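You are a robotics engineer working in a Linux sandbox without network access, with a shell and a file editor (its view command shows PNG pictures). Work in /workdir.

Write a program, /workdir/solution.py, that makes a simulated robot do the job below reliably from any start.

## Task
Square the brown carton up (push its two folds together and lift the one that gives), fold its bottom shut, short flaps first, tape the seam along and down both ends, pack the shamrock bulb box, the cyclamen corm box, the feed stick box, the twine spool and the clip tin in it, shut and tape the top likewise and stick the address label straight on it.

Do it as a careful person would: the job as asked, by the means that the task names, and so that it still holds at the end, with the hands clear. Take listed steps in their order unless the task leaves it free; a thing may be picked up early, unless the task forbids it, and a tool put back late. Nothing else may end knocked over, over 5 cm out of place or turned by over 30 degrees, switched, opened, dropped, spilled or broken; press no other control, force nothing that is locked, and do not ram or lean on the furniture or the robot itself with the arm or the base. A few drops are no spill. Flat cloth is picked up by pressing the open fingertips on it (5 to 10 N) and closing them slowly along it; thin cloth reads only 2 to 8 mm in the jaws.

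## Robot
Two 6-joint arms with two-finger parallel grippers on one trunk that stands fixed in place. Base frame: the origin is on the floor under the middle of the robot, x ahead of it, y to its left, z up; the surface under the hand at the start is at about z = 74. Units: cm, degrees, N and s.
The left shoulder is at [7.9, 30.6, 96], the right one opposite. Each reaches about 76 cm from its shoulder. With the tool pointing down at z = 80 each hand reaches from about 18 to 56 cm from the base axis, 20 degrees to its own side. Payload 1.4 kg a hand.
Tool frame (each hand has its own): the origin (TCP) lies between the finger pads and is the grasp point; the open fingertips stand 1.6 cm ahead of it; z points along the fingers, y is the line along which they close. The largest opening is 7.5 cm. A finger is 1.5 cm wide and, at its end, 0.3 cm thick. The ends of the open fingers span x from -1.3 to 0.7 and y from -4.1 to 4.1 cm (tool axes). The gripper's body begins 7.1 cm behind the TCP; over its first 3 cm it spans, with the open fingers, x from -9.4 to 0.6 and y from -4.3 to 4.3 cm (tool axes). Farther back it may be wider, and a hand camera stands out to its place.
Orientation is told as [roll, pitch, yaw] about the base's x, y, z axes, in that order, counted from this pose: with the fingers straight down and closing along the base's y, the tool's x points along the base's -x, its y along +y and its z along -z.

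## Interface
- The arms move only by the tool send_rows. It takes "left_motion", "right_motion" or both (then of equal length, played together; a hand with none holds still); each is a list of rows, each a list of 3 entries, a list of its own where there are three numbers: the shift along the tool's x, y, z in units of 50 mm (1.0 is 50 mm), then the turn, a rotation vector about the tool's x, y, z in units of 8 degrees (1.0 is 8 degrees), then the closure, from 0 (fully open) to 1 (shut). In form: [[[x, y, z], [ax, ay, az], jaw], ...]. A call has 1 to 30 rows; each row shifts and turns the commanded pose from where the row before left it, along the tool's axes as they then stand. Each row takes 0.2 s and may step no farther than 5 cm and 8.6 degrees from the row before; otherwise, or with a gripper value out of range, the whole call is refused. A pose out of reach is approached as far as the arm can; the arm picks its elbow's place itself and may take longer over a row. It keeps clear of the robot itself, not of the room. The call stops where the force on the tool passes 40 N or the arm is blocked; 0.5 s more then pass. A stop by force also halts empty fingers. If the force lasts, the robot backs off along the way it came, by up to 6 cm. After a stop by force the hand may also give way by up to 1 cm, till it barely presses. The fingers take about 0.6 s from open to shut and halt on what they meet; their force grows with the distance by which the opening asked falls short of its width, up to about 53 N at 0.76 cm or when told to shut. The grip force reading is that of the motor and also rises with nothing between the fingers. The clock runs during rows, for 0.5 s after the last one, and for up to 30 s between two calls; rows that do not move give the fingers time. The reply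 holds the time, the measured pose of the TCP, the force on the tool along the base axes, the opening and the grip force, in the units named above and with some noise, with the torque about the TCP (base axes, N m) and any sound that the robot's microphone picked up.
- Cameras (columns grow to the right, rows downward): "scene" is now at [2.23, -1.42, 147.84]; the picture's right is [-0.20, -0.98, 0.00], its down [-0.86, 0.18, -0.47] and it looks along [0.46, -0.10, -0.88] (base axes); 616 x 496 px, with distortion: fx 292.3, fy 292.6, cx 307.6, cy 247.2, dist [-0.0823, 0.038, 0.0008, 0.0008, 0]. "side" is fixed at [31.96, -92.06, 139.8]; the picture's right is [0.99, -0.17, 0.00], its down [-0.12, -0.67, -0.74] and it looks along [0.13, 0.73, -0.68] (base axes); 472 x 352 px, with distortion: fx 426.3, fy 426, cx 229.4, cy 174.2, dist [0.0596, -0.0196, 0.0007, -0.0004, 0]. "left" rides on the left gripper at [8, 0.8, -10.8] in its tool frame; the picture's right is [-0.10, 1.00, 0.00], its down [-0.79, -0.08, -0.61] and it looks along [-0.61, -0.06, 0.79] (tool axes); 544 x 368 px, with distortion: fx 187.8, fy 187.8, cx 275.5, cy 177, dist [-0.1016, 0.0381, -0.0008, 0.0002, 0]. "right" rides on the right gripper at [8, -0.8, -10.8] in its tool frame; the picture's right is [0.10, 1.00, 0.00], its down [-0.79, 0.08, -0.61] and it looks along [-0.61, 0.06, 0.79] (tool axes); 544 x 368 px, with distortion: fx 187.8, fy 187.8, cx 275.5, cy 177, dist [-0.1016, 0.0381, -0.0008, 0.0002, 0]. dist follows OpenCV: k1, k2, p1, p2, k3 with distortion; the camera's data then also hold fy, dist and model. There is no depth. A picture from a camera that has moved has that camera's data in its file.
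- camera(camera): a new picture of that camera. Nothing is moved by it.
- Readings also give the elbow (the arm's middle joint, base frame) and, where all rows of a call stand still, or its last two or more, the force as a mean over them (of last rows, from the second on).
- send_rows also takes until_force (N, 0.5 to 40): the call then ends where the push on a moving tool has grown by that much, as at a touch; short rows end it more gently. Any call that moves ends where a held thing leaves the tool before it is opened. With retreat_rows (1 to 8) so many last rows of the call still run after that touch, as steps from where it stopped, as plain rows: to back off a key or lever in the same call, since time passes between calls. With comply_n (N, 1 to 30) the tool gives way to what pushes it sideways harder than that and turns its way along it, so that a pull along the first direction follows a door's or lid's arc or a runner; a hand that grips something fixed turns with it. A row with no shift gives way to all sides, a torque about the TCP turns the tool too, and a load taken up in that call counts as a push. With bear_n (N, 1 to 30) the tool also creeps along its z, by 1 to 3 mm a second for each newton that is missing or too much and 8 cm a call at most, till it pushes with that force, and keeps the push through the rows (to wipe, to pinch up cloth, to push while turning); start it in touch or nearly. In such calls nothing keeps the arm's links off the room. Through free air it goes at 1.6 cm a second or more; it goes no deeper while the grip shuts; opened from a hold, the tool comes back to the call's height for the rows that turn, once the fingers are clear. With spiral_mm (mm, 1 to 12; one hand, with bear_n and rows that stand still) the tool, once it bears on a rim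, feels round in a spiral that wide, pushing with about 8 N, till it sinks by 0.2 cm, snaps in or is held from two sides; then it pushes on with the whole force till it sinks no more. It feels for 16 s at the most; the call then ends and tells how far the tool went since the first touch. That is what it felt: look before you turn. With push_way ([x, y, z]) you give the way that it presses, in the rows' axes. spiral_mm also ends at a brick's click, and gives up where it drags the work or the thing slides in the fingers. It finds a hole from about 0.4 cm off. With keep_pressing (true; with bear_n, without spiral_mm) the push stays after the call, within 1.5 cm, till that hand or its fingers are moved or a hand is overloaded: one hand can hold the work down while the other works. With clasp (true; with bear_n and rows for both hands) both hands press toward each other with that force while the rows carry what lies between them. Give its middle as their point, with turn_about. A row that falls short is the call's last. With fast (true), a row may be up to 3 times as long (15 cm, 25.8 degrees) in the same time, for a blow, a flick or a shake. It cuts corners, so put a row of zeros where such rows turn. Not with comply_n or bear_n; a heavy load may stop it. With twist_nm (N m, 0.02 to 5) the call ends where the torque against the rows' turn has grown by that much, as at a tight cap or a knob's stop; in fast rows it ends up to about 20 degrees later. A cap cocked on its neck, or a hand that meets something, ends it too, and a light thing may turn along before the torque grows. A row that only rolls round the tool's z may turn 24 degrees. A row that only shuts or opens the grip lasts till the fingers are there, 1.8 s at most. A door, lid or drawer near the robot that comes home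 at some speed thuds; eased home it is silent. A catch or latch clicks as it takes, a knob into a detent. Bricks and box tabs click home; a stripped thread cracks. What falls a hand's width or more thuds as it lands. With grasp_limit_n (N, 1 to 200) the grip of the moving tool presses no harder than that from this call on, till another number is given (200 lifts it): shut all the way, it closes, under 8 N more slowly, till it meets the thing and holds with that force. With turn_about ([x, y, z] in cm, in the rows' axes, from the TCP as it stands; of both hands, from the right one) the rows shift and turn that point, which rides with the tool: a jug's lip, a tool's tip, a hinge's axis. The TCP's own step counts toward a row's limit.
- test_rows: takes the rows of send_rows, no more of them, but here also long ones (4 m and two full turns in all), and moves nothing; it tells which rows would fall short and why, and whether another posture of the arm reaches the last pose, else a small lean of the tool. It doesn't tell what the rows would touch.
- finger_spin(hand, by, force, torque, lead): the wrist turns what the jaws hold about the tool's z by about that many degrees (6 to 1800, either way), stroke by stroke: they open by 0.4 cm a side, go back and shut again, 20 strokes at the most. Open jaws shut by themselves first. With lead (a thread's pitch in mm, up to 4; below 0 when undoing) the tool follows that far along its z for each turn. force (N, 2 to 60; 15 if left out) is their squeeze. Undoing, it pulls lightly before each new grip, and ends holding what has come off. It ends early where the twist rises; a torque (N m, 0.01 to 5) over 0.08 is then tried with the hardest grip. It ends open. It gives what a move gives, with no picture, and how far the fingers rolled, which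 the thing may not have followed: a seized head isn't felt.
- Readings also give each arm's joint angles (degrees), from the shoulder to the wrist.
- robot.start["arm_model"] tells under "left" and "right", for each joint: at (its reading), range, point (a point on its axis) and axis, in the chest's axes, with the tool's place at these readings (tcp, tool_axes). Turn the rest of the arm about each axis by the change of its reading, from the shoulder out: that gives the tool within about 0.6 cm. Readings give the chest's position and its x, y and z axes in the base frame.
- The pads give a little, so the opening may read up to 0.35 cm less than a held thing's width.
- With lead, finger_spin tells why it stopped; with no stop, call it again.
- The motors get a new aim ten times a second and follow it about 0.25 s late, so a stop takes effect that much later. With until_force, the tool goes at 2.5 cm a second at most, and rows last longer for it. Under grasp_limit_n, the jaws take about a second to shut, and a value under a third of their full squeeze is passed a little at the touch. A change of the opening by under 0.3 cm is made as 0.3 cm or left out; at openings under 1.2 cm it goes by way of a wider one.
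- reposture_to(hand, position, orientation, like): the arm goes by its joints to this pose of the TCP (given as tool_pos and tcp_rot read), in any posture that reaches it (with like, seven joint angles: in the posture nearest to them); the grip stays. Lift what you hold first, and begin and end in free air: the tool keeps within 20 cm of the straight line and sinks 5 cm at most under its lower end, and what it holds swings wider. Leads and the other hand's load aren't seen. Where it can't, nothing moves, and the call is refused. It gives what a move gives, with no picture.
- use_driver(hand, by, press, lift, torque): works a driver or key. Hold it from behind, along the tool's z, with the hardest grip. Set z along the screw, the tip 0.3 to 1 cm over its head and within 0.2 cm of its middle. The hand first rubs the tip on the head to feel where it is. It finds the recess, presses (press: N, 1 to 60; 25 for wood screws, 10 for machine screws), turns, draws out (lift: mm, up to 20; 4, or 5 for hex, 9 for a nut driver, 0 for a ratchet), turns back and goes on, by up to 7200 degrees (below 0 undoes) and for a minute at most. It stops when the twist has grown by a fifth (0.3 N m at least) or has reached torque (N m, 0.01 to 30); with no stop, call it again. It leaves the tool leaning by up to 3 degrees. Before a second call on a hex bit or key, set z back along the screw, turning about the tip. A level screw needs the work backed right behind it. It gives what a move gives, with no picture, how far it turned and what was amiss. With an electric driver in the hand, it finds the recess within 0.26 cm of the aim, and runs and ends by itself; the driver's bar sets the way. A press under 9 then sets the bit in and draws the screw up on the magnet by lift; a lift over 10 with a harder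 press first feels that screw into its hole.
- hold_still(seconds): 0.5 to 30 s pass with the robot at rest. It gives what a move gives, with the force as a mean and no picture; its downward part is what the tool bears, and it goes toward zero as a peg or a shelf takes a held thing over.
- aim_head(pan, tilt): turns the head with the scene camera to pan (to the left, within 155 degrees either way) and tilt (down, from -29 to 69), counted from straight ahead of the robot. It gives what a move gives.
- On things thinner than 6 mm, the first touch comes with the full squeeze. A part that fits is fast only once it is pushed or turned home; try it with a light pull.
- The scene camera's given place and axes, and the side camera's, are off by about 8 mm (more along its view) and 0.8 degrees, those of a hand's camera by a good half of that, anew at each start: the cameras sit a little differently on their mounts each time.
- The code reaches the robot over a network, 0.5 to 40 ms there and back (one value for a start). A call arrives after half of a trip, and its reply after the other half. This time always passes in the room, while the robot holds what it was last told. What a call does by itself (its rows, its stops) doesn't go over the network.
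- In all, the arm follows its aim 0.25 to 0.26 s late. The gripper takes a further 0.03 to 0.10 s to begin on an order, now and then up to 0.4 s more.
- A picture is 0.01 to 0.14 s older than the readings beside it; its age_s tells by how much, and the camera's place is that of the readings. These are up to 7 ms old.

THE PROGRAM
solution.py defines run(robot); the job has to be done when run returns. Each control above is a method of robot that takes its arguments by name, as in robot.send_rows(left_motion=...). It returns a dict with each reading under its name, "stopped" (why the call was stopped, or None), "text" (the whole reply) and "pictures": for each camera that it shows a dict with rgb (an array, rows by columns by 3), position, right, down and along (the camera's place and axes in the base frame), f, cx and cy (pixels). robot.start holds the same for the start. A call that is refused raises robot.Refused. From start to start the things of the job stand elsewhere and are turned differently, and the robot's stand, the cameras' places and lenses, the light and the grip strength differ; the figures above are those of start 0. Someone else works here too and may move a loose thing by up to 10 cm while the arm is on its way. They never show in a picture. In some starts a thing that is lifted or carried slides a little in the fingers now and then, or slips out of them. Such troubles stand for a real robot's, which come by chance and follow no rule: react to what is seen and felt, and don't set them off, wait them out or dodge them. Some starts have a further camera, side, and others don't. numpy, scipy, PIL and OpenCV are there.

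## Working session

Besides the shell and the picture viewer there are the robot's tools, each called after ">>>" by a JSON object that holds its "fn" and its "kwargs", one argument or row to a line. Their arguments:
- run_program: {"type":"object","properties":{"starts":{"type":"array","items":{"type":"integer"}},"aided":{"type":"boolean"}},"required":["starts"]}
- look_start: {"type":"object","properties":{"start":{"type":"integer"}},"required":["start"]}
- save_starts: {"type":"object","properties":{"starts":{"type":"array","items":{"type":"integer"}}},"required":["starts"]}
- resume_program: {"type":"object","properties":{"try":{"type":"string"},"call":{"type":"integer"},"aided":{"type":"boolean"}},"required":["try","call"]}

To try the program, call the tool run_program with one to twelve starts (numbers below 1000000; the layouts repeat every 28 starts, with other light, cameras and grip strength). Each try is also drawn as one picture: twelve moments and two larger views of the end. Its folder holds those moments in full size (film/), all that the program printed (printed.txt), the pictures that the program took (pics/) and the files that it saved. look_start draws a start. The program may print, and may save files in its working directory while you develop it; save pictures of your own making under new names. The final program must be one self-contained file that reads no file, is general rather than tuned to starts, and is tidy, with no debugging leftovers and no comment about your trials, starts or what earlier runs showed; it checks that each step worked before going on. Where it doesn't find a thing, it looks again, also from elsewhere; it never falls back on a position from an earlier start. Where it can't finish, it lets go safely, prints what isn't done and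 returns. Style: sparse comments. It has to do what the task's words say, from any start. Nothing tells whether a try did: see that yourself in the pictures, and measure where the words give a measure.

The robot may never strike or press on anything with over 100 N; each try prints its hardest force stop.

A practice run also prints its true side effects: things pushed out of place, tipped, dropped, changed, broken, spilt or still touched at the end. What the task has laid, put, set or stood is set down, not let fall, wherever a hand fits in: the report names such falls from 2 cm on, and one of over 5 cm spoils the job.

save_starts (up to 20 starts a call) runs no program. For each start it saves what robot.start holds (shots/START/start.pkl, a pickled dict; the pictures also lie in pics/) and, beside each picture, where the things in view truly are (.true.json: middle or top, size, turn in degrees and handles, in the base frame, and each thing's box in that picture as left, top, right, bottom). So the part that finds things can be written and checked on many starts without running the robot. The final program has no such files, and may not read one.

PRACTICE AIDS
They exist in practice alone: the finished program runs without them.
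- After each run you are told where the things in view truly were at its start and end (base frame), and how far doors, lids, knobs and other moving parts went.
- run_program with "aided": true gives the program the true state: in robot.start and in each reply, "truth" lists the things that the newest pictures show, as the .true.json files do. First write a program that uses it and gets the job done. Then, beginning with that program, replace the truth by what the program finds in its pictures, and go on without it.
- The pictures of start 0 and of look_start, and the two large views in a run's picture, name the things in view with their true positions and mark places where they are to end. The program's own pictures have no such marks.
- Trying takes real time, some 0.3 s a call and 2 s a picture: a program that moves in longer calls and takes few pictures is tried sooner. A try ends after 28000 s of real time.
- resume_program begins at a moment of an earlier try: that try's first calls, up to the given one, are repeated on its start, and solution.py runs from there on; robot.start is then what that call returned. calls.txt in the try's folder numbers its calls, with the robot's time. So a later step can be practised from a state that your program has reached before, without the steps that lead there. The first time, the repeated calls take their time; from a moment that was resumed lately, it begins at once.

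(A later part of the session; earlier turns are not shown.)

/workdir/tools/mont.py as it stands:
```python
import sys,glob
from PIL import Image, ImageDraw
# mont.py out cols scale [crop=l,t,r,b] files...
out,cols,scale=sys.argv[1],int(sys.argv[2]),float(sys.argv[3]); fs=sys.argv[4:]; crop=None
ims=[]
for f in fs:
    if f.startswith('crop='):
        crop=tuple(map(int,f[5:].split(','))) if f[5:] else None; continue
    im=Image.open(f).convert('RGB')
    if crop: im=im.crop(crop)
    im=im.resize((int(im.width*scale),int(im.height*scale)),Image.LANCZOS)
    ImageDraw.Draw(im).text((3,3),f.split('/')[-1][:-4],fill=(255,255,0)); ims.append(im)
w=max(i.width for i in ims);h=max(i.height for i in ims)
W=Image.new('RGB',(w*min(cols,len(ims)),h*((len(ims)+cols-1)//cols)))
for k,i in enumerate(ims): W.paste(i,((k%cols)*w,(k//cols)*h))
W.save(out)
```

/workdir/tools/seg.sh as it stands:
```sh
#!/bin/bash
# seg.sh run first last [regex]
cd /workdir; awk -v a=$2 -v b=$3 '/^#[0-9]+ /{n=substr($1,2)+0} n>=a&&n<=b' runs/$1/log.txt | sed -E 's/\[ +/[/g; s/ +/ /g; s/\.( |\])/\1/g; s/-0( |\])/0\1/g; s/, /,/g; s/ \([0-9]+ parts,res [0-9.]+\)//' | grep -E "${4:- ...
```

```bash
cd /workdir && W=170 tools/seg.sh 128_start180 325 362; cat src/k_pack.py
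```

```text
#326 835s go<rest | l p[26.1 46 102 ] e[0.1 0 0 ] a0 F[2 0 2] o5.91
#328 846s go<pick | r p[41.5 4.4 84.4] e[0 0.2 0.3] a0 F[0 0 0] o6.99
#329 SEE shamrock bulb box by right: [43.4 4.6 76 ] y20 TRUE [42.8,4.6,76.0] y21.0 t0
#330 849s pick<pack_item | r p[42.5 4.3 77.5] e[0.1 0.1 0.4] a0 F[-2 -3 1] o6.99
#331 851s pick<pack_item | r p[42.5 4.3 77.3] e[0.1 0 0.2] a0 F[0 0 0] o4.69
#332 852s pick<pack_item | r p[42.2 4 81.4] e[-0.2 -0.3 -0.7] a1 F[1 2 -1] o4.69
#333 858s go<stow | r p[44.2 -21.9 99.5] e[-0.1 0 -0.4] a1 F[4 3 1] o4.69
#334 861s stow<pack_item | r p[46.5 -21.7 82.1] e[0 0 0.2] a0 F[1 0 1] o4.69
#335 863s stow<pack_item | r p[47 -21.7 78.4] e[0 -0.1 0.4] a0 F[0 0 3] o4.69
#336 864s release<stow | r p[47 -21.7 78.3] e[0 -0.1 0.3] a0 F[-1 -1 1] o5.91
#337 867s stow<pack_item | r p[44.3 -22.1 99.6] e[0 -0.2 -0.2] a1 F[-2 -1 -3] o5.91
#338 SEE pack_item<pack carton [43.1 -16.6 79.3] way -81.9 shear 90 fits 0.67/0.00
 carton [43.1 -16.7 79.2] moved[0 -0.1 -0.1] turned[0 0 1] shear 91 flaps [[90,90,90,90],[1,0,0,0]]
#339 874s go<rest | r p[24.1 -52.2 102.9] e[0.1 -0.2 -0.1] a1 F[1 0 0] o5.91
#341 881s go<pick | l p[55.3 20.2 84.1] e[-0.1 0 0.2] a0 F[-4 1 -1] o6.99
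#342 SEE twine spool by left: [55.7 20.2 75.9] y1 TRUE [55.8,20.2,75.9] y106.0 t0
#343 883s pick<relay | l p[55.7 20.1 77.4] e[0.2 -0.1 0.5] a1 F[5 -1 0] o6.99
#344 886s pick<relay | l p[55.6 20.1 77.1] e[0.1 -0.1 0.2] a0 F[-1 0 0] o4.71
#345 887s pick<relay | l p[55.3 20.1 81.4] e[-0.2 -0.1 -0.5] a1 F[-3 1 -1] o4.71
#346 890s go<set_down | l p[37.2 4.5 81.7] e[-0.1 0.1 -0.2] a1 F[3 -2 0] o4.69
#347 893s set_down<relay | l p[37.5 4.4 77.2] e[0.2 -0.1 0.6] a0 F[-3 2 5] o4.69
#348 894s release<set_down | l p[37.4 4.4 77.2] e[0.2 -0.1 0.6] a0 F[-1 1 2] o5.91
#349 895s set_down<relay | l p[37.4 4.6 83.7] e[0.1 0.2 -0.2] a0 F[-1 0 -3] o5.91
#350 902s go<pick | l p[64.8 19.1 83.5] e[0.1 -0.3 0.4] a1 F[-11 2 -1] o7.5
#351 SEE clip tin by left: [65 19.6 75.5] y-4 TRUE [64.7,19.4,75.5] y35.0 t0
#352 904s pick<relay | l p[64.7 19.3 76.6] e[0.1 -0.2 0.5] a0 F[-8 1 2] o7.5
#353 906s pick<relay | l p[64.8 19.3 76.6] e[0.2 -0.2 0.5] a1 F[-1 0 0] o5.24
#354 908s pick<relay | l p[64.5 19.4 80.5] e[-0.1 -0.1 -0.6] a1 F[10 -4 -2] o5.24
#355 912s go<set_down | l p[47.5 7.6 80.7] e[-0.1 0.3 -0.4] a1 F[5 -1 -2] o5.24
#356 914s set_down<relay | l p[47.7 7.4 76.6] e[0.2 0.1 0.8] a0 F[0 0 4] o5.24
#357 915s release<set_down | l p[47.7 7.4 76.3] e[0.2 0 0.5] a0 F[-1 1 1] o6.44
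#358 917s set_down<relay | l p[47.6 7.4 82.8] e[0 0 -0.3] a0 F[0 0 -1] o6.44
#359 925s go<pick | l p[68.7 26.6 84.4] e[0.1 -0.4 0.3] a1 F[-11 0 -1] o7.05
#360 SEE cyclamen corm box by left: [69.9 26.8 76 ] y0 TRUE [69.8,26.7,76.0] y-180.0 t0
#361 927s pick<relay | l p[68.8 26.6 77.7] e[0.2 -0.2 0.6] a1 F[-4 0 1] o7.05
#362 930s pick<relay | l p[68.8 26.8 77.4] e[0.3 0 0.3] a1 F[-1 0 0] o4.71


# ---- Packing ----

# Along the seam, across it, the end that the fingers lean to, their leans and bank, and the colours of what goes there.
SLOTS = [(6.4, 4.4, 1, (31, 35, 27), 18, "green pink"), (-6.5, 4.4, -1, (31, 35, 27), 18, "blue"),
         (6.8, -2.2, 1, (31, 35, 27), -2, "green pink"),
         (-7.5, -1.9, -1, (37, 35), -2, "tan yellow"), (-0.9, -1.5, -1, (0, 5), 1, "tan yellow")]
LEANS = (0, 15, 30, 40, 50)


def slots_for(item, free):
    return [slot for slot in free if ITEMS[item.name][0] in slot[5]]


class Packer(Taper):
    def fit(self, hand, item):
        """A function that tells how well the hand fits at the item: positive where it reaches and is clear."""
        arm = self.rig.arms[hand]
        gaps = self.room.checker(hand, min(7.5, item.size[1] + 2.2), ("table", "item " + item.name),
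                                 self.carton.panels(), ())
        overhead = self.room.boxes["feeder label"].distance(item.rim()).min()

        def merit(yaw, lean, bank=0.0):
            p, R = item.grip(yaw, lean, bank)
            spare = min(arm.reach(p + Z * up, R) for up in (0, 5)) - 8
            return spare if spare < 0 else min(spare / 5, 2.5, gaps(arm.joints(p, R))[1].min() - 0.4, 3 * overhead - 1)
        return merit

    def pick(self, hand, item, yaw, lean, bank=0.0):
        """Gives False where the item has gone elsewhere or stays behind."""
        rig, room, name = self.rig, self.room, item.name
        p, R = item.grip(yaw, lean, bank)
        skew = 0 if item.round else abs(wrap(yaw - item.yaw, 180))
        jaw = jaw_for(item.size[1] + 2.2 + skew / 10)
        self.go(hand, p + Z * 7, R, jaw, 2)
        self.look_again(hand, name, partial(self.see_item, name), item.middle)
        seen = self.items[name]
        turned = 0 if item.round else wrap(seen.yaw - item.yaw, 180)
        p, R = seen.grip(yaw + turned, lean, bank)
        if np.linalg.norm(rig.goal[hand][0] - p - Z * 7) > 2 or abs(turned) > 12:
            return False
        self.must({hand: [(p + Z * 4.5, R), (p,)]}, step=1.2)
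        self.must({hand: [(p, R, 1)]}, grasp_limit_n=SOFT_GRIP)
        if not -0.8 < rig.opening(hand) - item.size[1] < 0.9 + skew / 12 + abs(bank) / 15:
            self.must({hand: [(p, R, jaw), (p + Z * 7,)]}, step=2)
            self.tumbled.add(name)
            return False
        room.forget("item " + name)
        self.take_up(hand, name, (seen.box().corners() - p) @ R, partial(self.set_down, hand, seen, p, R))
        self.must({hand: [(p + Z * 5,)]}, step=1.5)
        return True

    def release(self, hand, item):
        self.unload(hand)
        self.note(item)
        self.must({hand: [(None, None, jaw_for(self.rig.opening(hand) + 1.2))]})

    def set_down(self, hand, item, p, R):
        self.go(hand, p + Z * 5, R, wanted=2)
        self.must({hand: [(p - Z * 0.3,), ()]}, step=0.8)
        self.release(hand, item)
        self.must({hand: [(p + Z * 7,)]}, step=2)

    def best_packing(self, item, slots):
        """Merit, slot, and the right hand's yaw and lean at the item."""
        merit = self.fit("right", item)
        options = [(merit(yaw, lean) - 0.3 * rank, slot, yaw, lean) for slot in slots
                   for rank, lean in enumerate(slot[3]) for yaw in item.yaws()]
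        return max(options, key=lambda option: option[0])

    def stow(self, item, slot, lean):
        """Lowers the held item along the carton's middle, then aslant to its place."""
        rig, carton = self.rig, self.carton
        ex, ey, _ = carton.frame()
        placed = item.at(carton.middle + ex * slot[0] + ey * slot[1], bearing(ex * slot[2]), TABLE + 2 * CARD)
        p, R = placed.grip(placed.yaw, lean)
        foot = R.T @ (placed.middle - p - Z * placed.size[2] / 2)
        ground = p + R @ foot + Z * abs(sin(slot[4])) * item.size[1] / 2
        # A finger may brush the near wall, but the wrist has to pass the far flap.
        panels = carton.but(middle=carton.middle - ey * 0.4).panels()
        p, R, _ = self.room.ease("right", ground, turn(ex, slot[4]) @ R, foot, item.size[1] + 1, (2, 4, 6), wanted=1.0,
                                 skip=("table", "item"), extra=panels, other=())
        inward = -ey * ((p - carton.middle) @ ey) * 0.85
        tips = [p + inward * min(up / 12, 1) + Z * up for up in (21.5, 17, 12, 7)]
        poses = self.room.stroke("right", tips, [R], [panels] * 4, point=np.zeros(3), opening=item.size[1],
                                 wanted=1.5, other=())
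        self.go("right", *poses[0], wanted=2)
        poses.append((p + inward * 0.2 + Z * 3.5, R))
        if rig.follow({"right": poses[1:]}, step=1.5):
            rig.follow({"right": [(p - Z * 0.3,), ()]}, step=0.7)
        height = rig.pose("right")[0][2]
        if height < p[2] + 4.3 and not self.slipped("right"):
            self.packed[item.name] = slot
            self.release("right", placed)
        self.must({"right": [pose for pose in poses[:0:-1] if pose[0][2] > height] + poses[:1]}, step=2)
        if item.name not in self.packed:
            raise Failed(f"the {item.name} did not go in")

    def best_take(self, item, hands=HANDS, leans=LEANS):
        """Merit, hand, yaw, lean and bank."""
        best = (-np.inf,)
        twists = [(0, 0)] if item.round else list(product((0, 10, -10, 20, -20), (0, 12, -12)))
        for hand in hands:
            merit = self.fit(hand, item)
            for lean, (skew, bank), yaw in product(leans, twists, item.yaws()):
                loss = abs(skew) / 16 + abs(bank) / 12 + lean / 100 + 0.3 * (hand == "right")
                if 2.5 - loss > best[0]:
                    best = max(best, (merit(yaw + skew, lean, bank) - loss, hand, yaw + skew, lean, bank))
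        return best

    def overhang(self, points):
        return self.room.boxes["table"].distance(points * (1, 1, 0) + Z * (TABLE - 4)).max()

    def free_slots(self):
        return [slot for slot in SLOTS if slot not in self.packed.values()]

    def neighbours(self, item):
        return [box for key, box in self.room.boxes.items()
                if key not in ("table", "item " + item.name)] + self.carton.panels()

    def free_place(self, item, take, zones, slots, space):
        """Outside the zones and, if it can be, where the right hand packs the item from."""
        _, hand, _, lean, bank = take
        others = self.neighbours(item)

        def gap(points):
            return min([box.distance(points).min() + 2.1 - space
                        for box in others] + [zone.distance(points).min() for zone in zones])

        spots = [vec(x, y, TABLE + 2) for x in np.arange(self.table[0] + 3, 70, space + 0.4)
                 for y in np.arange(self.table[1] - 3, -18, -space - 0.4)]
        best = (-np.inf, None)
        for spot in sorted((s for s in spots if gap(s) > 4.2), key=lambda s: np.linalg.norm(s - shoulder("right"))):
            far = np.linalg.norm(spot - shoulder("right")) / 25
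            if best[0] > 2.4 - far:
                break
            for there in (item.at(spot, to) for to in range(-180, 180, 20)):
                clear = gap(there.rim())
                if clear > 2.1 and self.overhang(there.rim()) < -0.3:
                    merit = min(self.fit(hand, there)(there.yaw, lean, bank), 1.5, clear / 2.5)
                    if merit > -0.3 and merit + 1 - far > best[0]:
                        merit += np.clip(self.best_packing(there, slots[:1])[0], 0, 1) - far
                        best = max(best, (merit, there), key=lambda option: option[0])
        return best[1]

    def relay(self, item, zones, slots):
        takes = sorted((self.best_take(item, [hand], [lean]) for hand in HANDS for lean in LEANS), reverse=True)
        for space, take in product((2.1, 1), [take for take in takes if take[0] >= min(takes[0][0], 0.2)]):
            there = self.free_place(item, take, zones, slots, space)
            if there:
                break
        else:
            raise Failed(f"no place was found to set the {item.name}")
        _, hand, yaw, lean, bank = take
        self.rest(HANDS[hand == "left"])
        if self.pick(hand, item, yaw, lean, bank):
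            self.set_down(hand, there, *there.grip(there.yaw, lean, bank))
        self.rest("right")

    def drag(self, item):
        """Shifts an item that cannot be gripped, with a fingertip behind it or on it. False if there is no way."""
        others = self.neighbours(item)
        now = np.array([box.distance(item.rim()).min() for box in others])
        for far, way in product((5, 8, 12, 16), map(heading, sorted(range(-180, 180, 20), key=lambda a: -abs(a)))):
            ends = item, item.at(item.middle + way * far, item.yaw)
            swept = np.vstack([item.rim() + way * s for s in np.arange(1, far + 0.5)])
            if self.overhang(swept) > -1.5:
                continue
            if any(box.distance(swept).min() < min(gap, 1.5)
                   for box, gap in zip(others, now)) or self.best_take(ends[1])[0] < 1:
                continue
            back, half = ((item.middle - item.rim()) @ way).max() + 1.3, item.size[2] / 2
            styles = ((Z * half - way, (15, 30), 8, 1), (Z * (1.2 - half) - way * back, (20, 35, 55), 90, 0))
            for (offset, leans, play, press), hand in product(styles, HANDS):
                out = heading(bearing(item.middle - shoulder(hand)))
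                choices = [R for lean in leans for R in spun(out * sin(lean) - Z * cos(lean), -Z, (0, 90, -90))]
                start, end = self.room.stroke(hand, [at.middle + offset for at in ends], choices,
                                              [self.carton.panels() + [at.box()] for at in ends],
                                              stiff=(0.6, 0.6, 0.3), wanted=1.5, play=play,
                                              skip=("item " + item.name,), other=())
                if self.room.cost < 3:
                    self.rest(HANDS[hand == "left"])
                    self.go(hand, start[0] + Z * 5, start[1], 1, 1.5)
                    down, pull = (-Z * 5 * press, TIP), ((way * 2 - Z * 5) * press, TIP)
                    path = [start, (*start, 1, down), (*start, 1, pull), end, (*end, 1, NO_PUSH), (end[0] + Z * 5,)]
                    self.must({hand: path}, step=0.7)
                    self.note(ends[1])
                    self.tumbled.add(item.name)
                    self.rest(hand)
                    self.seek(item.name, partial(self.see_item, item.name), ends[1].middle, far + 3)
                    return True
        return False

    def shift_one(self, names, zones, free):
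        """Moves the easiest of these items; where none can be had, one that lies next to them."""
        takes = sorted(((min(self.best_take(self.items[name])[0], 1) - self.items[name].middle[0] / 500, name)
                        for name in names), reverse=True)
        merit, name = takes[0]
        if merit < 0.2:
            if any(self.drag(self.items[name]) for _, name in takes):
                return
            beside = [i for i in self.items.values()
                      if i.name not in self.packed and np.linalg.norm(i.middle - self.items[name].middle) < 16]
            zones = zones + [Box(self.items[name].middle, np.eye(3), (16, 16, 16))]
            name = max(beside, key=lambda i: self.best_take(i)[0]).name
        item = self.items[name]
        self.relay(item, zones, slots_for(item, free))

    def in_the_way(self, zones, margin):
        return [name for name, item in self.items.items()
                if name not in self.packed and any(z.distance(item.rim()).min() < margin for z in zones)]

    def clear(self, zones, margin=1.7):
        """Gives True if anything had to be moved."""
        for count in range(12):
            blocking = self.in_the_way(zones, margin)
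            if not blocking:
                return count > 0
            self.shift_one(blocking, zones, SLOTS)
        raise Failed("the work place could not be cleared")

    def pack_item(self, name):
        for _ in range(8):
            if name in self.packed:
                return
            item, free = self.items[name], self.free_slots()
            merit, slot, yaw, lean = self.best_packing(item, slots_for(item, free))
            if merit < 0.3:
                self.shift_one([name], [], free)
                continue
            self.rest("left")
            if self.pick("right", item, yaw, lean):
                self.stow(item, slot, lean)
                self.see_carton()
        raise Failed(f"the {name} is not packed")

    def pack(self):
        for name in ITEMS:
            self.pack_item(name)
        self.room.forget("item")
```

```bash
cd /workdir && W=170 tools/seg.sh 128_start1038 520 545; grep -n "SEE.*gun" runs/128_start1038/log.txt | cut -c1-160 | head -30
```

```text
#520 SEE fold_near<fold_flaps carton [44 -16.7 79.3] way -81.2 shear 90 fits 0.72/0.00
 carton [43.9 -17 79.2] moved[-0.1 -0.3 -0.1] turned[0 0 1] shear 92 flaps [[90,90,90,90],[1,83,33,88]]
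=== STEP 8 shutting and taping the top at call 520 clock 1373 cpu 121
#522 1382s go<rest | l p[26.3 45.9 101.8] e[0.3 -0.1 -0.2] a1 F[1 0 0] o2.96
#523 1386s go<take_gun | r p[58.4 -51.5 86.6] e[-0.1 0.2 0.2] a0 F[-6 2 0] o5.59
#524 SEE gun by right: NOT FOUND TRUE [60.9,-59.6,78.9] y-68.0 t90
#525 SEE gun by scene: NOT FOUND TRUE [60.9,-59.6,78.9] y-68.0 t90
#526 1390s go<rest | l p[20.2 53.9 102.2] e[0.2 -0.1 0.2] a1 F[0 -2 -2] o2.96
#527 1395s go<rest | r p[17 -58.2 100.9] e[0 -0.2 -0.1] a1 F[1 -1 0] o5.59
#528 SEE gun by scene: NOT FOUND
#529 1399s go<seek | r p[36.6 -44.5 104.9] e[-0.2 -0.1 -0.1] a1 F[2 -1 2] o5.59
#530 SEE gun by right: NOT FOUND TRUE [60.9,-59.6,78.9] y-68.0 t90
#531 1402s go<seek | r p[39.9 -30.3 105.1] e[-0.1 -0.1 0.1] a0 F[-1 0 0] o5.59
#532 SEE gun by right: NOT FOUND
#533 1406s go<seek | r p[27.7 -56.1 105.1] e[0 0 0.1] a0 F[2 0 1] o5.59
#534 SEE gun by right: NOT FOUND TRUE [60.9,-59.6,78.9] y-68.0 t90
Trouble in shutting and taping the top: the tape gun was not found.
#535 1408s let_go<recover | l p[20.3 53.9 102.3] e[0 0 0.1] a0 F[-1 -1 -1] o2.96 | r p[27.7 -56.1 105.1] e[0 0 0] a0 F[1 0 0] o5.59
#536 SEE find_carton<let_go carton [44 -16.6 79.3] way -81.4 shear 90 fits 0.79/0.00 0.42/0.13 0.47/0.16 0.66/0.06 0.59/0.20 0.71/0.02 0.78/0.00 0.78/0.00 0.63/0.12 0.70/
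 carton [43.8 -17 79.2] moved[-0.1 -0.4 -0.1] turned[0 0 2] shear 92 flaps [[90,90,90,90],[0,83,33,80]]
#537 1411s go<rest | r p[24.1 -51.9 103.2] e[0.1 0.1 0.2] a0 F[2 -2 2] o5.59
#538 1414s go<rest | l p[25.8 45.9 102.1] e[-0.2 -0.1 0.1] a0 F[-2 -1 -3] o2.96
#539 1416s go<rest | l p[20.2 54 101.9] e[0.2 0 -0.1] a1 F[-2 -3 -3] o2.96
#540 1418s go<rest | r p[17 -57.8 101 ] e[0 0.2 0 ] a0 F[0 3 -1] o5.59
#541 SEE find_carton<recover carton [44 -16.6 79.3] way -81.2 shear 90 fits 0.80/0.00 0.42/0.13 0.47/0.17 0.68/0.06 0.59/0.20 0.72/0.02 0.80/0.00 0.78/0.00 0.63/0.12 0.70
 carton [43.8 -17 79.2] moved[-0.1 -0.4 -0.1] turned[0 0 0] shear 90 flaps [[90,90,90,90],[0,80,33,80]]
#542 SEE gun by scene: NOT FOUND
#543 1424s go<rest | l p[25.9 46 102 ] e[-0.1 0 0 ] a1 F[-2 0 -2] o2.96
#544 1430s go<take_gun | r p[58.5 -51.7 86.7] e[0 0 0.3] a0 F[-2 1 1] o5.59
#545 SEE gun by right: NOT FOUND TRUE [60.9,-59.6,78.9] y-68.0 t90
19:#47 SEE gun by scene: [ 60.6 -68.4 -13.8]
153:#173 SEE gun by right: [ 60.8 -68.8 -13. ] TRUE [60.3, -68.3, 76.9] y-13.0 t0
162:#182 SEE gun by right: [ 47.4 -64.6 -99.6] TRUE [47.0, -64.5, 76.9] y-100.0 t0
197:#215 SEE gun by right: [  47.4  -64.2 -100.3] TRUE [47.0, -64.5, 76.9] y-100.0 t0
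239:#249 SEE gun by scene: NOT FOUND
245:#249 SEE gun by scene: NOT FOUND
246:#250 SEE gun by scene: NOT FOUND
248:#252 SEE gun by right: NOT FOUND TRUE [60.9, -59.6, 78.9] y-68.0 t90
250:#254 SEE gun by right: [ 64.2 -57.4 -57.2]
479:#490 SEE gun by scene: NOT FOUND
518:#524 SEE gun by right: NOT FOUND TRUE [60.9, -59.6, 78.9] y-68.0 t90
519:#525 SEE gun by scene: NOT FOUND TRUE [60.9, -59.6, 78.9] y-68.0 t90
522:#528 SEE gun by scene: NOT FOUND
524:#530 SEE gun by right: NOT FOUND TRUE [60.9, -59.6, 78.9] y-68.0 t90
526:#532 SEE gun by right: NOT FOUND
528:#534 SEE gun by right: NOT FOUND TRUE [60.9, -59.6, 78.9] y-68.0 t90
539:#542 SEE gun by scene: NOT FOUND
542:#545 SEE gun by right: NOT FOUND TRUE [60.9, -59.6, 78.9] y-68.0 t90
543:#546 SEE gun by scene: NOT FOUND TRUE [60.9, -59.6, 78.9] y-68.0 t90
546:#549 SEE gun by scene: NOT FOUND
548:#551 SEE gun by right: NOT FOUND TRUE [60.9, -59.6, 78.9] y-68.0 t90
550:#553 SEE gun by right: NOT FOUND
552:#555 SEE gun by right: NOT FOUND TRUE [60.9, -59.6, 78.9] y-68.0 t90
563:#563 SEE gun by scene: NOT FOUND
566:#566 SEE gun by right: NOT FOUND TRUE [60.9, -59.6, 78.9] y-68.0 t90
567:#567 SEE gun by scene: NOT FOUND TRUE [60.9, -59.6, 78.9] y-68.0 t90
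570:#570 SEE gun by scene: NOT FOUND
572:#572 SEE gun by right: NOT FOUND TRUE [60.9, -59.6, 78.9] y-68.0 t90
574:#574 SEE gun by right: NOT FOUND
576:#576 SEE gun by right: NOT FOUND TRUE [60.9, -59.6, 78.9] y-68.0 t90
```

```bash
cd /workdir && W=170 tools/seg.sh 128_start180 363 390 'SEE|set_down<relay|Trouble' ; W=200 tools/seg.sh 128_start1038 228 243; cat src/j_tape.py
```

```text
#365 937s set_down<relay | l p[52.9 18.3 77.5] e[0.2 0 0.7] a0 F[-1 1 2] o4.71
#367 940s set_down<relay | l p[52.7 18.3 83.7] e[0 0 -0.4] a0 F[-3 -1 1] o5.91
#370 SEE cyclamen corm box by left: [52.5 17 76 ] y80 TRUE [52.6,17.2,76.0] y80.0 t0
#376 966s set_down<relay | l p[52.7 16.9 77.4] e[0.2 0 0.6] a1 F[1 -1 2] o4.71
#378 968s set_down<relay | l p[52.5 17 83.7] e[0 0 -0.4] a0 F[0 0 -2] o5.93
#380 SEE cyclamen corm box by left: [52.4 17 76 ] y61 TRUE [52.5,17.0,76.0] y-119.0 t0
#385 991s set_down<relay | l p[52.6 16.9 77.2] e[0.2 -0.1 0.4] a0 F[0 0 0] o4.71
#387 993s set_down<relay | l p[52.5 17 83.7] e[0.1 0 -0.4] a0 F[1 0 -2] o5.91
#389 SEE cyclamen corm box by left: [52.3 16.8 76 ] y60 TRUE [52.4,16.9,76.0] y60.0 t0
#228 570s go<approach | l p[41.3 -7.2 97.6] e[-0.3 0 -0.2] a1 F[0 0 0] o0.0
#229 572s hold_aside<tape_along | l p[41.5 -7.3 94.2] e[0 -0.1 0.4] a1 F[1 0 8] o0.0
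#230 574s hold_aside<tape_along | l p[41.2 -7.3 93.8] e[-0.4 -0.1 0 ] a1 F[1 1 16] o0.0
 >> #231 heard: rip,rip,rip
 >> #232 heard: rip,rip,rip
#232 585s tape_along<tape | r p[26.8 -1.5 111.3] e[0.2 -0.4 0.1] a1 F[1 -2 -1] o2.17
#233 589s tape_down<tape | r p[22.9 2.8 106.1] e[0 0.1 0.4] a2 F[1 0 -2] o2.17
#234 590s tape_down<tape | r p[23.6 2 106.1] e[-0.2 0.2 0.3] a1 F[0 2 -4] o2.17
 >> #235 heard: rip,rip
#235 593s tape_down<tape | r p[23.8 1.9 102 ] e[0 0.1 0.7] a1 F[-6 4 -3] o2.17 | l p[41.1 -7.3 93.8] e[-0.5 -0.2 0 ] a1 F[2 -2 16] o0.0
 >> #236 heard: snap
#236 597s tape_down<tape | r p[29.5 -3.5 108.2] e[0.3 0.3 1.7] a3 F[-4 4 -6] o2.17 | l p[41.1 -7.3 93.8] e[-0.4 -0.2 0 ] a1 F[1 0 16] o0.0
#237 603s tape_down<tape | r p[25.8 -0.3 117 ] e[0.1 -0.1 0.2] a1 F[1 0 -6] o2.17 | l p[41.2 -7.3 93.8] e[-0.4 -0.1 0 ] a0 F[-1 2 16] o0.0
#238 606s unpin<tape_down | l p[40.3 -6.3 97.6] e[-0.2 -0.2 -0.3] a1 F[0 0 -1] o0.0
 >> #240 stopped in row 24 (right hand): the held thing left the tool; the commanded pose is now the measured one heard: thud | stopped in row 24 (right hand): the held thing left the tool; the comman
#240 618s go<lay_gun | r p[48.6 -58.2 84.1] e[1.6 -0.2 3.5] a6 F[2 0 0] o0.0
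Trouble in shutting and taping the bottom: the tape gun has slipped from the right hand.
#241 619s let_go<recover | l p[40.3 -6.3 97.6] e[0 0 0] a0 F[0 0 0] o0.0 | r p[48.6 -58.1 84 ] e[0 0.1 0 ] a0 F[1 0 0] o0.0
#242 620s let_go<recover | r p[48.5 -57.8 87.4] e[-0.1 -0.1 -0.6] a1 F[-1 0 -1] o0.0
#243 SEE find_carton<let_go carton [43.1 -19 87.7] way -46.0 shear 90 fits 0.74/0.00 0.51/0.01 0.56/0.00
 carton [42.9 -19.2 87.6] moved[-0.1 -0.2 -0.1] turned[0 0 -1] shear 92 flaps [[90,90,90,90],[0,0,0,0]]


# ---- Taping ----

GUN_WEIGHT = 4.2
GUN_POINTS = np.array([(3.9 + 5.25 * cos(a), 1 + 5.25 * sin(a), z) for z in (-2.9, 2.9) for a in range(0, 360, 30)]
                      + [p for z in (-2.9, 2.9)
                         for p in ((15.3, -5, z), (14.15, -6.2, z), (13.2, -2.4, z), (-15.3, -1.65, z / 2))])
WORK_GRIP = (vec(-6.4, -1.65, -0.3), turn(Y, -15) @ rpy(0, 0, 180))
GRIPS = [(vec(-6.4, -1.65, z), rpy(0, -lean, 0)) for z, lean in ((0.1, 45), (-0.1, 30), (-0.3, 15))] + [WORK_GRIP]


def gripping(gun, grip):
    return gun[0] + gun[1] @ grip[0], gun[1] @ grip[1]


def swung(place, angle):
    """The lying gun's place after a turn about the point where it is gripped."""
    at = WORK_GRIP[0]
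    return place + vec(*(turn(Z, place[2]) @ (at - turn(Z, angle) @ at))[:2], angle)


def gun_at(roller, way, tilt):
    """The gun upright on its roller, rolling along a level way; a negative tilt leans the handle ahead."""
    axes = aim(cross(Z, way), way * sin(tilt) - Z * cos(tilt))
    return roller - axes @ ROLLER, axes


class Taper(Folder):
    aside = 0.0

    def take_gun(self, grip, skew=0):
        """Fingers that meet the handle askew turn it. Gives False where the gun has gone elsewhere."""
        rig, before = self.rig, self.gun
        p, R = gripping(lying_gun(swung(before, skew)), grip)
        self.go("right", p + Z * 8 - R[:, 2] * 2, R, 0 if skew else 0.25)
        self.look_again("right", "tape gun", self.see_gun, before)
        p, R = gripping(lying_gun(swung(self.gun, skew)), grip)
        shift = rig.goal["right"][0] - p - Z * 8 + R[:, 2] * 2
        if np.linalg.norm(shift) > 2.5 or abs(wrap(self.gun[2] - before[2])) > 15:
            return False
        self.must({"right": [(p + Z * 5 - R[:, 2], R), (p,)]}, step=1.5)
        self.must({"right": [(p, R, 1)]}, grasp_limit_n=FULL_GRIP)
        if not 1.6 < rig.opening("right") < 3:
            raise Failed("the tape gun was not gripped")
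        self.room.forget("gun")
        self.take_up("right", "tape gun", (GUN_POINTS - grip[0]) @ grip[1],
                     partial(self.lay_gun, swung(self.gun, skew)))
        self.grip, self.home = grip, self.gun if self.home is None else self.home
        rig.arms["right"].weight = (-Z * GUN_WEIGHT, (vec(1, -0.5, 0) - grip[0]) @ grip[1])
        self.must({"right": [(p,), (p + Z * 5,)]}, step=1)
        return True

    def lay_gun(self, place):
        rig = self.rig
        p, R = gripping(lying_gun(place), self.grip)
        self.go("right", p + Z * 4, R)
        self.must({"right": [(p,)]}, step=1)
        self.unload("right")
        self.gun = place
        self.room.boxes.update(gun_boxes(place))
        self.must({"right": [(p,), ()]})
        self.must({"right": [(p, R, 0.25)]})
        self.must({"right": [(p + Z * 8 - R[:, 2] * 2,)]}, step=2)
        self.see_gun(rig.look("right"), place, 4)

    def grip_merit(self, grip, place):
        """Positive where the right hand is clear at the gun and not too stretched to lift it."""
        arm, gaps = self.rig.arms["right"], self.room.checker("right", 5.6, ("table", "gun"), self.carton.panels(), ())
        p, R = gripping(lying_gun(place), grip)
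        joints = [arm.joints(p + Z * up, R) for up in (0, 7)]
        return min(2, (joints[0][2] - 45) / 5, *((arm.reach(p + Z * up, R) - 5) / 5 for up in (0, 7)),
                   *(gaps(q)[1].min() for q in joints))

    def gun_lies_at(self, place, far=2.2, angle=8):
        return np.linalg.norm((self.gun - place)[:2]) < far and abs(wrap(self.gun[2] - place[2])) < angle

    def move_gun(self, *places, **within):
        """To the first of these places that is reached well; by way of the parking place if no one grip serves."""
        for _ in range(5):
            if self.gun_lies_at(places[0], **within):
                return
            options, stopover = [], [] if self.gun_lies_at(self.parking) else [self.parking]
            for rank, grip in enumerate(GRIPS):
                takes = [(min(self.grip_merit(grip, swung(self.gun, skew)), 1.2 - abs(skew) / 40), skew)
                         for skew in (0, -20, 20, -35, 35)]
                for number, to in enumerate((*places, *stopover)):
                    loss = 0.1 * rank + (0.17 * number if number < len(places) else 1.5)
                    options.append((min(max(takes)[0], self.grip_merit(grip, to)) - loss, grip, max(takes)[1], to))
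            _, grip, skew, to = max(options, key=lambda option: option[0])
            self.rest("left")
            if self.take_gun(grip, skew):
                self.lay_gun(to)
        raise Failed("the tape gun did not come to its place")

    def parking_place(self, zones):
        """A place beside the work where the right hand can take the gun both ways."""
        arm, table, options = self.rig.arms["right"], self.room.boxes["table"], []
        for x, y, yaw in product(range(33, 52, 2), range(-68, -40, 2), range(-130, -99, 6)):
            place = vec(*(vec(x, y, 0) - turn(Z, yaw) @ WORK_GRIP[0])[:2], yaw)
            middle, axes = gun = lying_gun(place)
            points = GUN_POINTS @ axes.T + middle
            clear = min(zone.distance(points).min() for zone in zones)
            inside = -max(table.distance(vec(*(middle + axes @ vec(*foot, 0))[:2], TABLE - 4))
                          for foot in ((3.9, 4), (3.9, -2), (8, 0)))
            if clear > 4 and inside > 1:
                poses = [gripping(gun, grip) for grip in (GRIPS[0], WORK_GRIP)]
                spare = min(arm.reach(p + Z * up, R) for p, R in poses for up in (0, 7))
                stretch = max(np.hypot(*(vec(x, y, 0) - shoulder("right"))[:2]) - 50, 0)
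                options.append((min(spare, 16) + min(clear, 14) + 2 * min(inside, 4) - stretch, *place))
        if not options:
            raise Failed("no place was found to lay the tape gun")
        return np.array(max(options)[1:])

    def gun_path(self, steps):
        """steps: the roller's place along the seam and above it, the gun's tilt, and the push along the seam and up."""
        ex, ey, top = self.carton.frame()
        point = (ROLLER - self.grip[0]) @ self.grip[1]
        return [(*gripping(gun_at(top + ex * s + ey * self.aside + Z * z, -ex, tilt), self.grip), 1,
                 (ex * along + Z * up, point))
                for s, z, tilt, along, up in steps]

    def held_gun(self, pose=None):
        p, R = pose or self.rig.pose("right")
        axes = R @ self.grip[1].T
        return p - axes @ self.grip[0], axes

    def roller(self):
        """Its place along the seam and above it."""
        (middle, axes), (ex, _, top) = self.held_gun(), self.carton.frame()
        at = middle + axes @ ROLLER - top
        return at @ ex, at[2]

    def line_up(self):
        """Holds the gun where the head sees its roller, and sets its way over the seam."""
        self.aside = 0.0
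        for s, z in ((19.5, -1), (17.5, 1), (21, 2)):
            self.go("right", *self.gun_path([(s, z, 12, 0, 0)])[0][:2], wanted=2)
            roller = find_roller(self.rig.look("scene"), *self.held_gun())
            if roller is not None:
                middle, axes = self.held_gun(self.rig.goal["right"][:2])
                self.aside = np.clip((middle + axes @ ROLLER - roller) @ self.carton.frame()[1], -3, 3)
                return

    def hold_aside(self, gun_path):
        """Pins the carton by its far flap, clear of the gun's way."""
        ex, ey, top = self.carton.frame()
        tip = top - ex * 8.5 + ey * 6.5
        choices = [R for a in (-30, -50) for R in spun(turn(Z, a) @ ex * sin(52) - Z * cos(52), -Z, (-55, 0, 55))]
        p, R = self.room.stroke("left", [tip], choices, [self.carton.panels()], stiff=(0.6, 0.6, 0.3), wanted=3,
                                other=gun_path)[0]
        self.approach("left", (p, R, 1), Z * 4, 2)
        self.must({"left": [(p,), (p, R, 1, (-Z * 6, TIP))]}, step=0.8)
        if abs(self.rig.pose("left")[0][2] - p[2]) > 1.5:
            raise Failed("the flaps did not stay shut")
        self.must({"left": [(p, R, 1, (ex - ey * 1.5 - Z * PIN, TIP))]}, step=0.8)

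    def roll(self, steps, brace=None):
        """Gives what was heard: a rip for each inch of tape, and a snap where it parts.
        brace: the left hand's push along the seam and across it."""
        paths = {"right": self.gun_path(steps)}
        if brace is not None:
            ex, ey, _ = self.carton.frame()
            paths["left"] = [(None, None, None, (ex * brace[0] + ey * brace[1] - Z * PIN, TIP))]
        self.rig.heard = ""
        self.must(paths, step=0.6, spin=3)
        return self.rig.heard

    def unpin(self):
        above = self.rig.goal["left"][0] + Z * 4 - self.carton.frame()[0] * 1.5
        self.must({"left": [(None, None, None, NO_PUSH), (above,)]}, step=1)

    def tape_up(self):
        """Up the right wall and over its edge."""
        self.roll([(17, -5, 12, 0, 0)])
        for push in (6, 8, 10):
            self.roll([(13.6, -5, 12, 0, 0)], (3.5, 0))
            if "rip" in self.roll([(13.5, -5, 12, -push, 0), (13.5, -1.5, 12, -push, 2)], (push + 1.5, 0)):
                break
            self.roll([(15, -1.5, 12, 0, 0), (15, -5, 12, 0, 0)], (3.5, 0))
        else:
            raise Failed("the tape did not take on the wall")
        self.roll([(13.5, 0, 12, -3, 2)], (5.5, 0))
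        for height in (2.7, 3.8, 5):
            self.roll([(13.5, height, 10, 0, 1), (10, height, 6, 0, 0)], (3.5, 0))
            if self.roller()[0] < 11.5:
                return

    def tape_along(self):
        """Gives whether the tape ran unbroken."""
        heard = self.roll([(10, 1.3, 6, 0, 0), (10, 1.3, 6, 0, -6), (2, 1.3, 0, -1, -6)])
        if "rip" not in heard or self.roller()[0] > 5:
            raise Failed("the tape did not take on the seam")
        self.unpin()
        along = [(-6, 1.3, -15, 0, -6), (-10.5, 1.3, -35, 0, -6), (-12.2, 1.3, -45, 0, -4)]
        self.hold_aside(self.gun_path(along[:2] + [(-14.8, 0.5, -54, 0, 0), (-13.5, -6.2, -55, 6, -1)]))
        heard += self.roll(along)
        return heard.count("rip") > 7 and "snap" not in heard

    def tape_down(self):
        """Down the left wall, where tipping the gun cuts the tape. Gives whether it took there."""
        for more in (0, 1.2, 2.4):
            self.roll([(-13.5 - more, 1.6, -50, -1, 0), (-14.8 - more, 0.5, -54, -1, 0),
                       (-14.8 - more, -1.8, -55, 0, 0)])
            if self.roller()[1] < 0:
                break
        heard = self.roll([(-13.5, -1.8, -55, 0, 0)])
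        heard += self.roll([(-13.5, -1.8, -55, 6, 0), (-13.5, -6.2, -55, 6, -1)], (-2, -1.5))
        heard += self.roll([(-13.5, -6.2, -42, 5, 0), (-14, -6.2, -28, 4, 0)], (-1.5, -1.5))
        heard += self.roll([(-14.2, -6.2, -28, 0, 0), (-18, -5, -28, 0, 0), (-19, 4, -28, 0, 0)], (1, -1.5))
        self.unpin()
        return "rip" in heard and "snap" in heard

    def tape(self):
        self.line_up()
        self.tape_up()
        if not all((self.tape_along(), self.tape_down())):
            raise Failed("the tape does not run all the way")
        self.taped.add(self.carton.stance)
```

```bash
cd /workdir && python3 tools/mont.py v/a.png 2 2 crop=200,130,500,380 $(ls runs/128_start1038/pics/*scene.png | tail -1) $(ls runs/128_start180/pics/*scene.png | tail -1)
```

```text
(no output)
```

View /workdir/v/a.png

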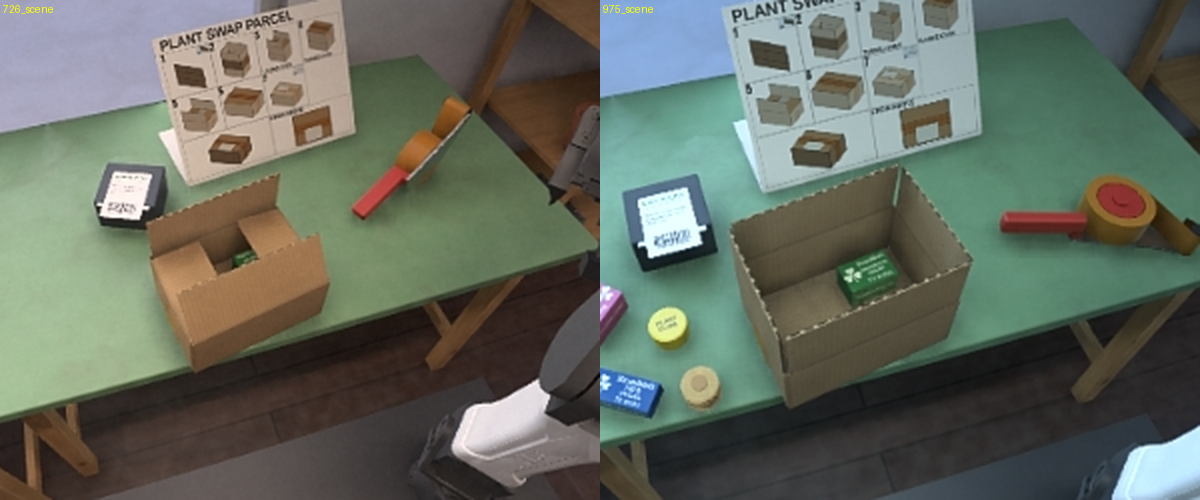

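```bash
cd /workdir && for f in $(grep -l "tape gun has slipped" runs/*/log.txt); do echo -n "$(dirname $f | cut -d/ -f2): "; awk '/the held thing left/{l=$0} /go<|<take_gun|<lay_gun|<tape/{m=$0} /tape gun has slipped/{s=1; printf "%s || ", substr(m,1,60)} s&&/SEE gun.*TRUE/{match($0,/TRUE.*/); printf "%s ;", substr($0,RSTART); s=0}' $f; echo; done; cat src/d_plan.py
```

```text
104_start11: #529 1348s go<lay_gun | r p[ 49.4 -62.5  88.7] e[ 4.6 -2.6   || TRUE [54.9, -64.0, 76.9] y-34.0 t0 ;
104_start2: #217 508s take_gun<tape_seam | r p[ 46.2 -60.9  83.3] e[ 0.9 || TRUE [44.2, -65.7, 76.9] y-109.0 t0 ;
108_start12: #571 1401s go<lay_gun | r p[ 51.3 -64.   85.7] e[-3.3  2.9   || TRUE [49.7, -66.9, 76.9] y-85.0 t0 ;
108_start14: #502 1245s take_gun<tape_seam | r p[ 50.  -55.1  83.5] e[ 0. || TRUE [49.1, -61.3, 76.9] y-107.0 t0 ;
108_start18: #500 1241s go<line_up | r p[ 49.8 -55.2  83.4] e[-10.3 -15.3 || TRUE [48.7, -59.6, 76.9] y-107.0 t0 ;#547 1347s take_gun<tape_seam | r p[ 49.4 -54.2  83.3] e[ 0. || TRUE [48.5, -58.9, 76.9] y-107.0 t0 ;
111_start5: #626 1587s go<take_gun | r p[ 48.6 -52.7  86.2] e[-0.3 -0.1  || TRUE [49.5, -60.1, 76.9] y-94.0 t0 ;
116_start35: #504 1252s go<lay_gun | r p[ 49.1 -55.1  82.7] e[0.8 7.2 1.7 || TRUE [48.4, -60.1, 76.9] y-106.0 t0 ;
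116_start38: #494 1261s go<lay_gun | r p[ 47.6 -64.1  88.6] e[10.7  5.6   || TRUE [43.1, -67.0, 76.9] y-103.0 t0 ;#509 1285s go<lay_gun | r p[ 44.3 -61.5  83.9] e[7.4 8.2 2.9 || TRUE [40.8, -67.5, 76.9] y-102.0 t0 ;
116_start50: #450 1110s take_gun<tape_seam | r p[ 41.8 -65.1  83.4] e[ 0. || TRUE [39.7, -70.2, 76.9] y-120.0 t0 ;#534 1328s go<lay_gun | r p[ 39.9 -68.3  82.7] e[ 1.  -0.5   || TRUE [45.7, -62.8, 76.9] y2.0 t0 ;
118_start39: #529 1355s go<take_gun | r p[ 47.4 -56.5  86.7] e[-0.1  0.2  || TRUE [46.2, -64.8, 76.9] y-108.0 t0 ;
118_start52: #214 528s go<lay_gun | r p[ 45.8 -61.3  85.4] e[2.8 0.7 4.8] || TRUE [49.9, -66.0, 76.9] y-126.0 t0 ;
122_start155: #542 1429s go<lay_gun | r p[ 49.5 -55.6  83.8] e[3.5 1.7 2.8 || TRUE [49.2, -59.7, 76.9] y-100.0 t0 ;
122_start179: #528 1374s go<take_gun | r p[ 49.3 -52.2  86.7] e[-0.2  0.1  || TRUE [47.9, -59.7, 76.9] y-103.0 t0 ;
123_start184: #493 1204s take_gun<tape_seam | r p[ 41.6 -65.2  83.3] e[ 0. || TRUE [40.8, -70.1, 76.9] y-115.0 t0 ;
128_start1038: #240 618s go<lay_gun | r p[ 48.6 -58.2  84.1] e[ 1.6 -0.2  3 || TRUE [60.9, -59.6, 78.9] y-68.0 t90 ;
128_start181: #219 574s take_gun<tape_seam | r p[ 43.6 -62.8  83.3] e[ 0.5 || TRUE [42.3, -68.1, 76.9] y-123.0 t0 ;


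TIP, FRONT = vec(0, 0, 1.6), vec(0.7, 0, 1.6)
PLATFORM = Box((0, 0, 76), np.eye(3), (32, 100, 20))
MAST = Box((0, 0, 115), np.eye(3), (8, 8, 70))
LOWEST = vec(-115, -80, 27, -80, -79, -109)
HIGHEST = vec(115, 108, 166, 80, 79, 109)


class Room:
    """What the arms have to keep clear of, and free paths among it."""

    def __init__(self, rig):
        self.rig = rig
        self.boxes = {}
        self.held = {h: np.zeros((0, 3)) for h in HANDS}
        self.rng = np.random.default_rng(0)

    def forget(self, name):
        self.boxes = {key: box for key, box in self.boxes.items() if not key.startswith(name)}

    def checker(self, hand, opening, skip=(), extra=(), other=None, apart=2.6):
        """A function that gives, for true joint angles, the arm's points and their gaps.
        The robot keeps its arms apart by their commands, so they need room there too, and more when they press."""
        errors, partner = self.rig.arms[hand].errors, self.rig.arms[HANDS[hand == "left"]]
        own = np.vstack([*hand_points(opening), self.held[hand]])
        boxes = [b for key, b in self.boxes.items() if not key.startswith(tuple(skip))] + [PLATFORM, MAST, *extra]
        axes = np.hstack([b.axes for b in boxes])
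        middles = np.hstack([b.middle @ b.axes for b in boxes])
        halves = np.hstack([b.half for b in boxes])
        balls, radii, read = shoulder(hand) - np.outer([2, 8], Z), vec(5, 5), []
        for p, R, jaw, *_ in [self.rig.goal[partner.hand]] if other is None else other:
            q, tool = partner.joints(p, R), np.vstack(hand_points(7.5 * (1 - jaw)))[::3]
            points, thick = arm_balls(partner.hand, q, np.vstack([tool, self.held[partner.hand]]))
            balls, radii = np.vstack([balls, points + partner.errors[6:9]]), np.r_[radii, thick + 1.5]
            read.append(arm_balls(partner.hand, q - partner.errors[:6], tool))

        def gaps(q):
            points, thick = (part[4:] for part in arm_balls(hand, q, own))
            points = points + errors[6:9]
            d = (np.abs(points @ axes - middles) - halves).reshape(len(points), -1, 3)
            d = np.sqrt((np.maximum(d, 0) ** 2).sum(-1)) + np.minimum(d.max(-1), 0)
            d = np.minimum(d.min(1), (cdist(points, balls) - radii).min(1))
            for at, size in read:
                d = np.minimum(d, (cdist(arm_balls(hand, q - errors[:6], own)[0][4:], at) - size).min(1) - apart)
            return points, d - thick
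        return gaps

    def ease(self, hand, tip, R, point=TIP, opening=0.0, stiff=(1, 1, 1), near=None, wanted=2.0, play=90, slack=7,
             dip=90, **more):
        """Turns the hand about its working point, as little as reach and clearance ask. Gives p, R and a cost."""
        gaps, arm = self.checker(hand, opening, **more), self.rig.arms[hand]
        ends = point + np.outer([-0.5, 0.5], Y) * opening

        def faults(v):
            axes = R @ from_rotvec(v)
            p = tip - axes @ point
            q, spare = solve_arm(hand, p - arm.errors[6:9], axes)[:2]
            points, d = gaps(q)
            away = cdist(points, ends @ axes.T + p).min(1)
            short = np.maximum(np.minimum(wanted, 0.3 * (away - 2.5)) - d, 0) * (away > 1.5)
            asked = q - arm.errors[:6]
            limits = np.maximum(np.r_[LOWEST + slack - asked, asked - HIGHEST + slack, 8 - spare,
                                      -57 * (axes[2, 2] + sin(dip))], 0)
            smooth = 0 * v if near is None else rotvec(near.T @ axes) * 0.06
            return np.r_[v * stiff * 0.05, max(np.hypot(*v[:2]) - play, 0) * 0.5, smooth, limits * 0.5,
                         2.5 * short.max(), 0.5 * np.linalg.norm(short)]

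        first = np.zeros(3) if near is None else rotvec(R.T @ near) * (np.array(stiff) < 5)
        fit = least_squares(lambda u: faults(u - 1000), first + 1000, diff_step=3e-4, x_scale=10,
                            max_nfev=15, ftol=3e-3)
        R = R @ from_rotvec(fit.x - 1000)
        return tip - R @ point, R, fit.cost

    def stroke(self, hand, tips, choices, scenes=None, after=None, **more):
        """Poses along a working point's path, from the best of several nominal orientations (one, or one a step)."""
        best = (np.inf,)
        for rank, choice in enumerate(choices):
            poses, parts, near = [], [], after
            for i, tip in enumerate(tips):
                here = dict(more, extra=scenes[i]) if scenes else more
                p, near, part = self.ease(hand, tip, choice if np.ndim(choice) == 2 else choice[i], near=near, **here)
                poses.append((p, near))
                parts.append(part)
                cost = (sum(parts) / len(tips) + max(parts)) / 2
                if cost + 0.1 * rank > best[0]:
                    break
            else:
                best = (cost + 0.1 * rank, cost, poses)
        self.cost = best[1]
        return best[2]

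    def path(self, hand, q0, q1, gap, wanted):
        """Joint angles along a way that keeps the wanted gap, or as much of it as the two ends allow."""
        zero = self.rig.arms[hand].errors[:6]
        low, high = np.minimum(LOWEST + zero, np.minimum(q0, q1)), np.maximum(HIGHEST + zero, np.maximum(q0, q1))
        weight = vec(1, 1, 0.8, 0.45, 0.35, 0.3)
        ends = [(q, min(wanted, gap(q)) - 0.25) for q in (q0, q1)]

        def length(a, b):
            return np.linalg.norm((a - b) * weight, axis=-1)

        def free(a, b):
            count = int(length(a, b) / 1.5) + 2
            for i in self.rng.permutation(count):
                q = a + (b - a) * i / (count - 1)
                if gap(q) < min([wanted] + [g + 0.06 * wanted * length(q, e) for e, g in ends]):
                    return False
            return True

        route = [q0, q1] if free(q0, q1) else None
        trees = [[[q0]], [[q1]]]
        for attempt in range(1200):
            if route:
                break
            tree, other = trees[attempt % 2], trees[1 - attempt % 2]
            scatter = self.rng.normal(size=6) * (8 + attempt / 15) / weight
            target = np.clip(q0 + (q1 - q0) * self.rng.random(6) + scatter, low, high)
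            near = min(tree, key=lambda branch: length(branch[-1], target))
            share = min(1, self.rng.uniform(4, 30) / (length(near[-1], target) + 1e-9))
            target = near[-1] + (target - near[-1]) * share
            if free(near[-1], target):
                tree.append(near + [target])
                near = min(other, key=lambda branch: length(branch[-1], target))
                if free(target, near[-1]):
                    route = (tree[-1] + near[::-1])[::1 - 2 * (attempt % 2)]
        if not route and wanted > 0.7:
            return self.path(hand, q0, q1, gap, wanted / 2)
        if not route:
            raise Failed(f"no free way for the {hand} arm")
        for _ in range(40 if len(route) > 2 else 0):
            if len(route) > 2:
                i, j = np.sort(self.rng.choice(len(route) - 1, 2, replace=False))
                a, b = (route[k] + (route[k + 1] - route[k]) * self.rng.random() for k in (i, j))
                if free(a, b):
                    route = route[:i + 1] + [a, b] + route[j + 1:]
        legs = [max(length(a, b), np.abs(a - b).max() * 0.5) + 1e-9 for a, b in zip(route, route[1:])]
        along = np.r_[0, np.cumsum(legs)]
        stations = np.linspace(0, along[-1], int(along[-1] / 3) + 2)[1:]
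        return np.column_stack([np.interp(stations, along, column) for column in np.array(route).T])

    def travel(self, hand, p, R, jaw=None, wanted=3.0, **more):
        rig, arm = self.rig, self.rig.arms[hand]
        jaw = rig.goal[hand][2] if jaw is None else jaw
        near, R = reachable(hand, p - arm.errors[6:9], R)
        if np.linalg.norm(near + arm.errors[6:9] - p) > 2:
            raise Failed(f"the {hand} arm does not reach {np.round(p)}")
        p = near + arm.errors[6:9]
        gaps = self.checker(hand, max(rig.opening(hand), 7.5 * (1 - jaw)), **more)
        route = self.path(hand, arm.joints(*rig.goal[hand][:2]), arm.joints(p, R), lambda q: gaps(q)[1].min(), wanted)
        poses = [chain(hand, q)[2:] for q in route]
        arrived = rig.follow({hand: [(at + arm.errors[6:9], axes, jaw, NO_PUSH) for at, axes in poses]},
                             step=4.8, spin=8.3)
        if arrived:
            rig.settle(hand)
        return arrived
```

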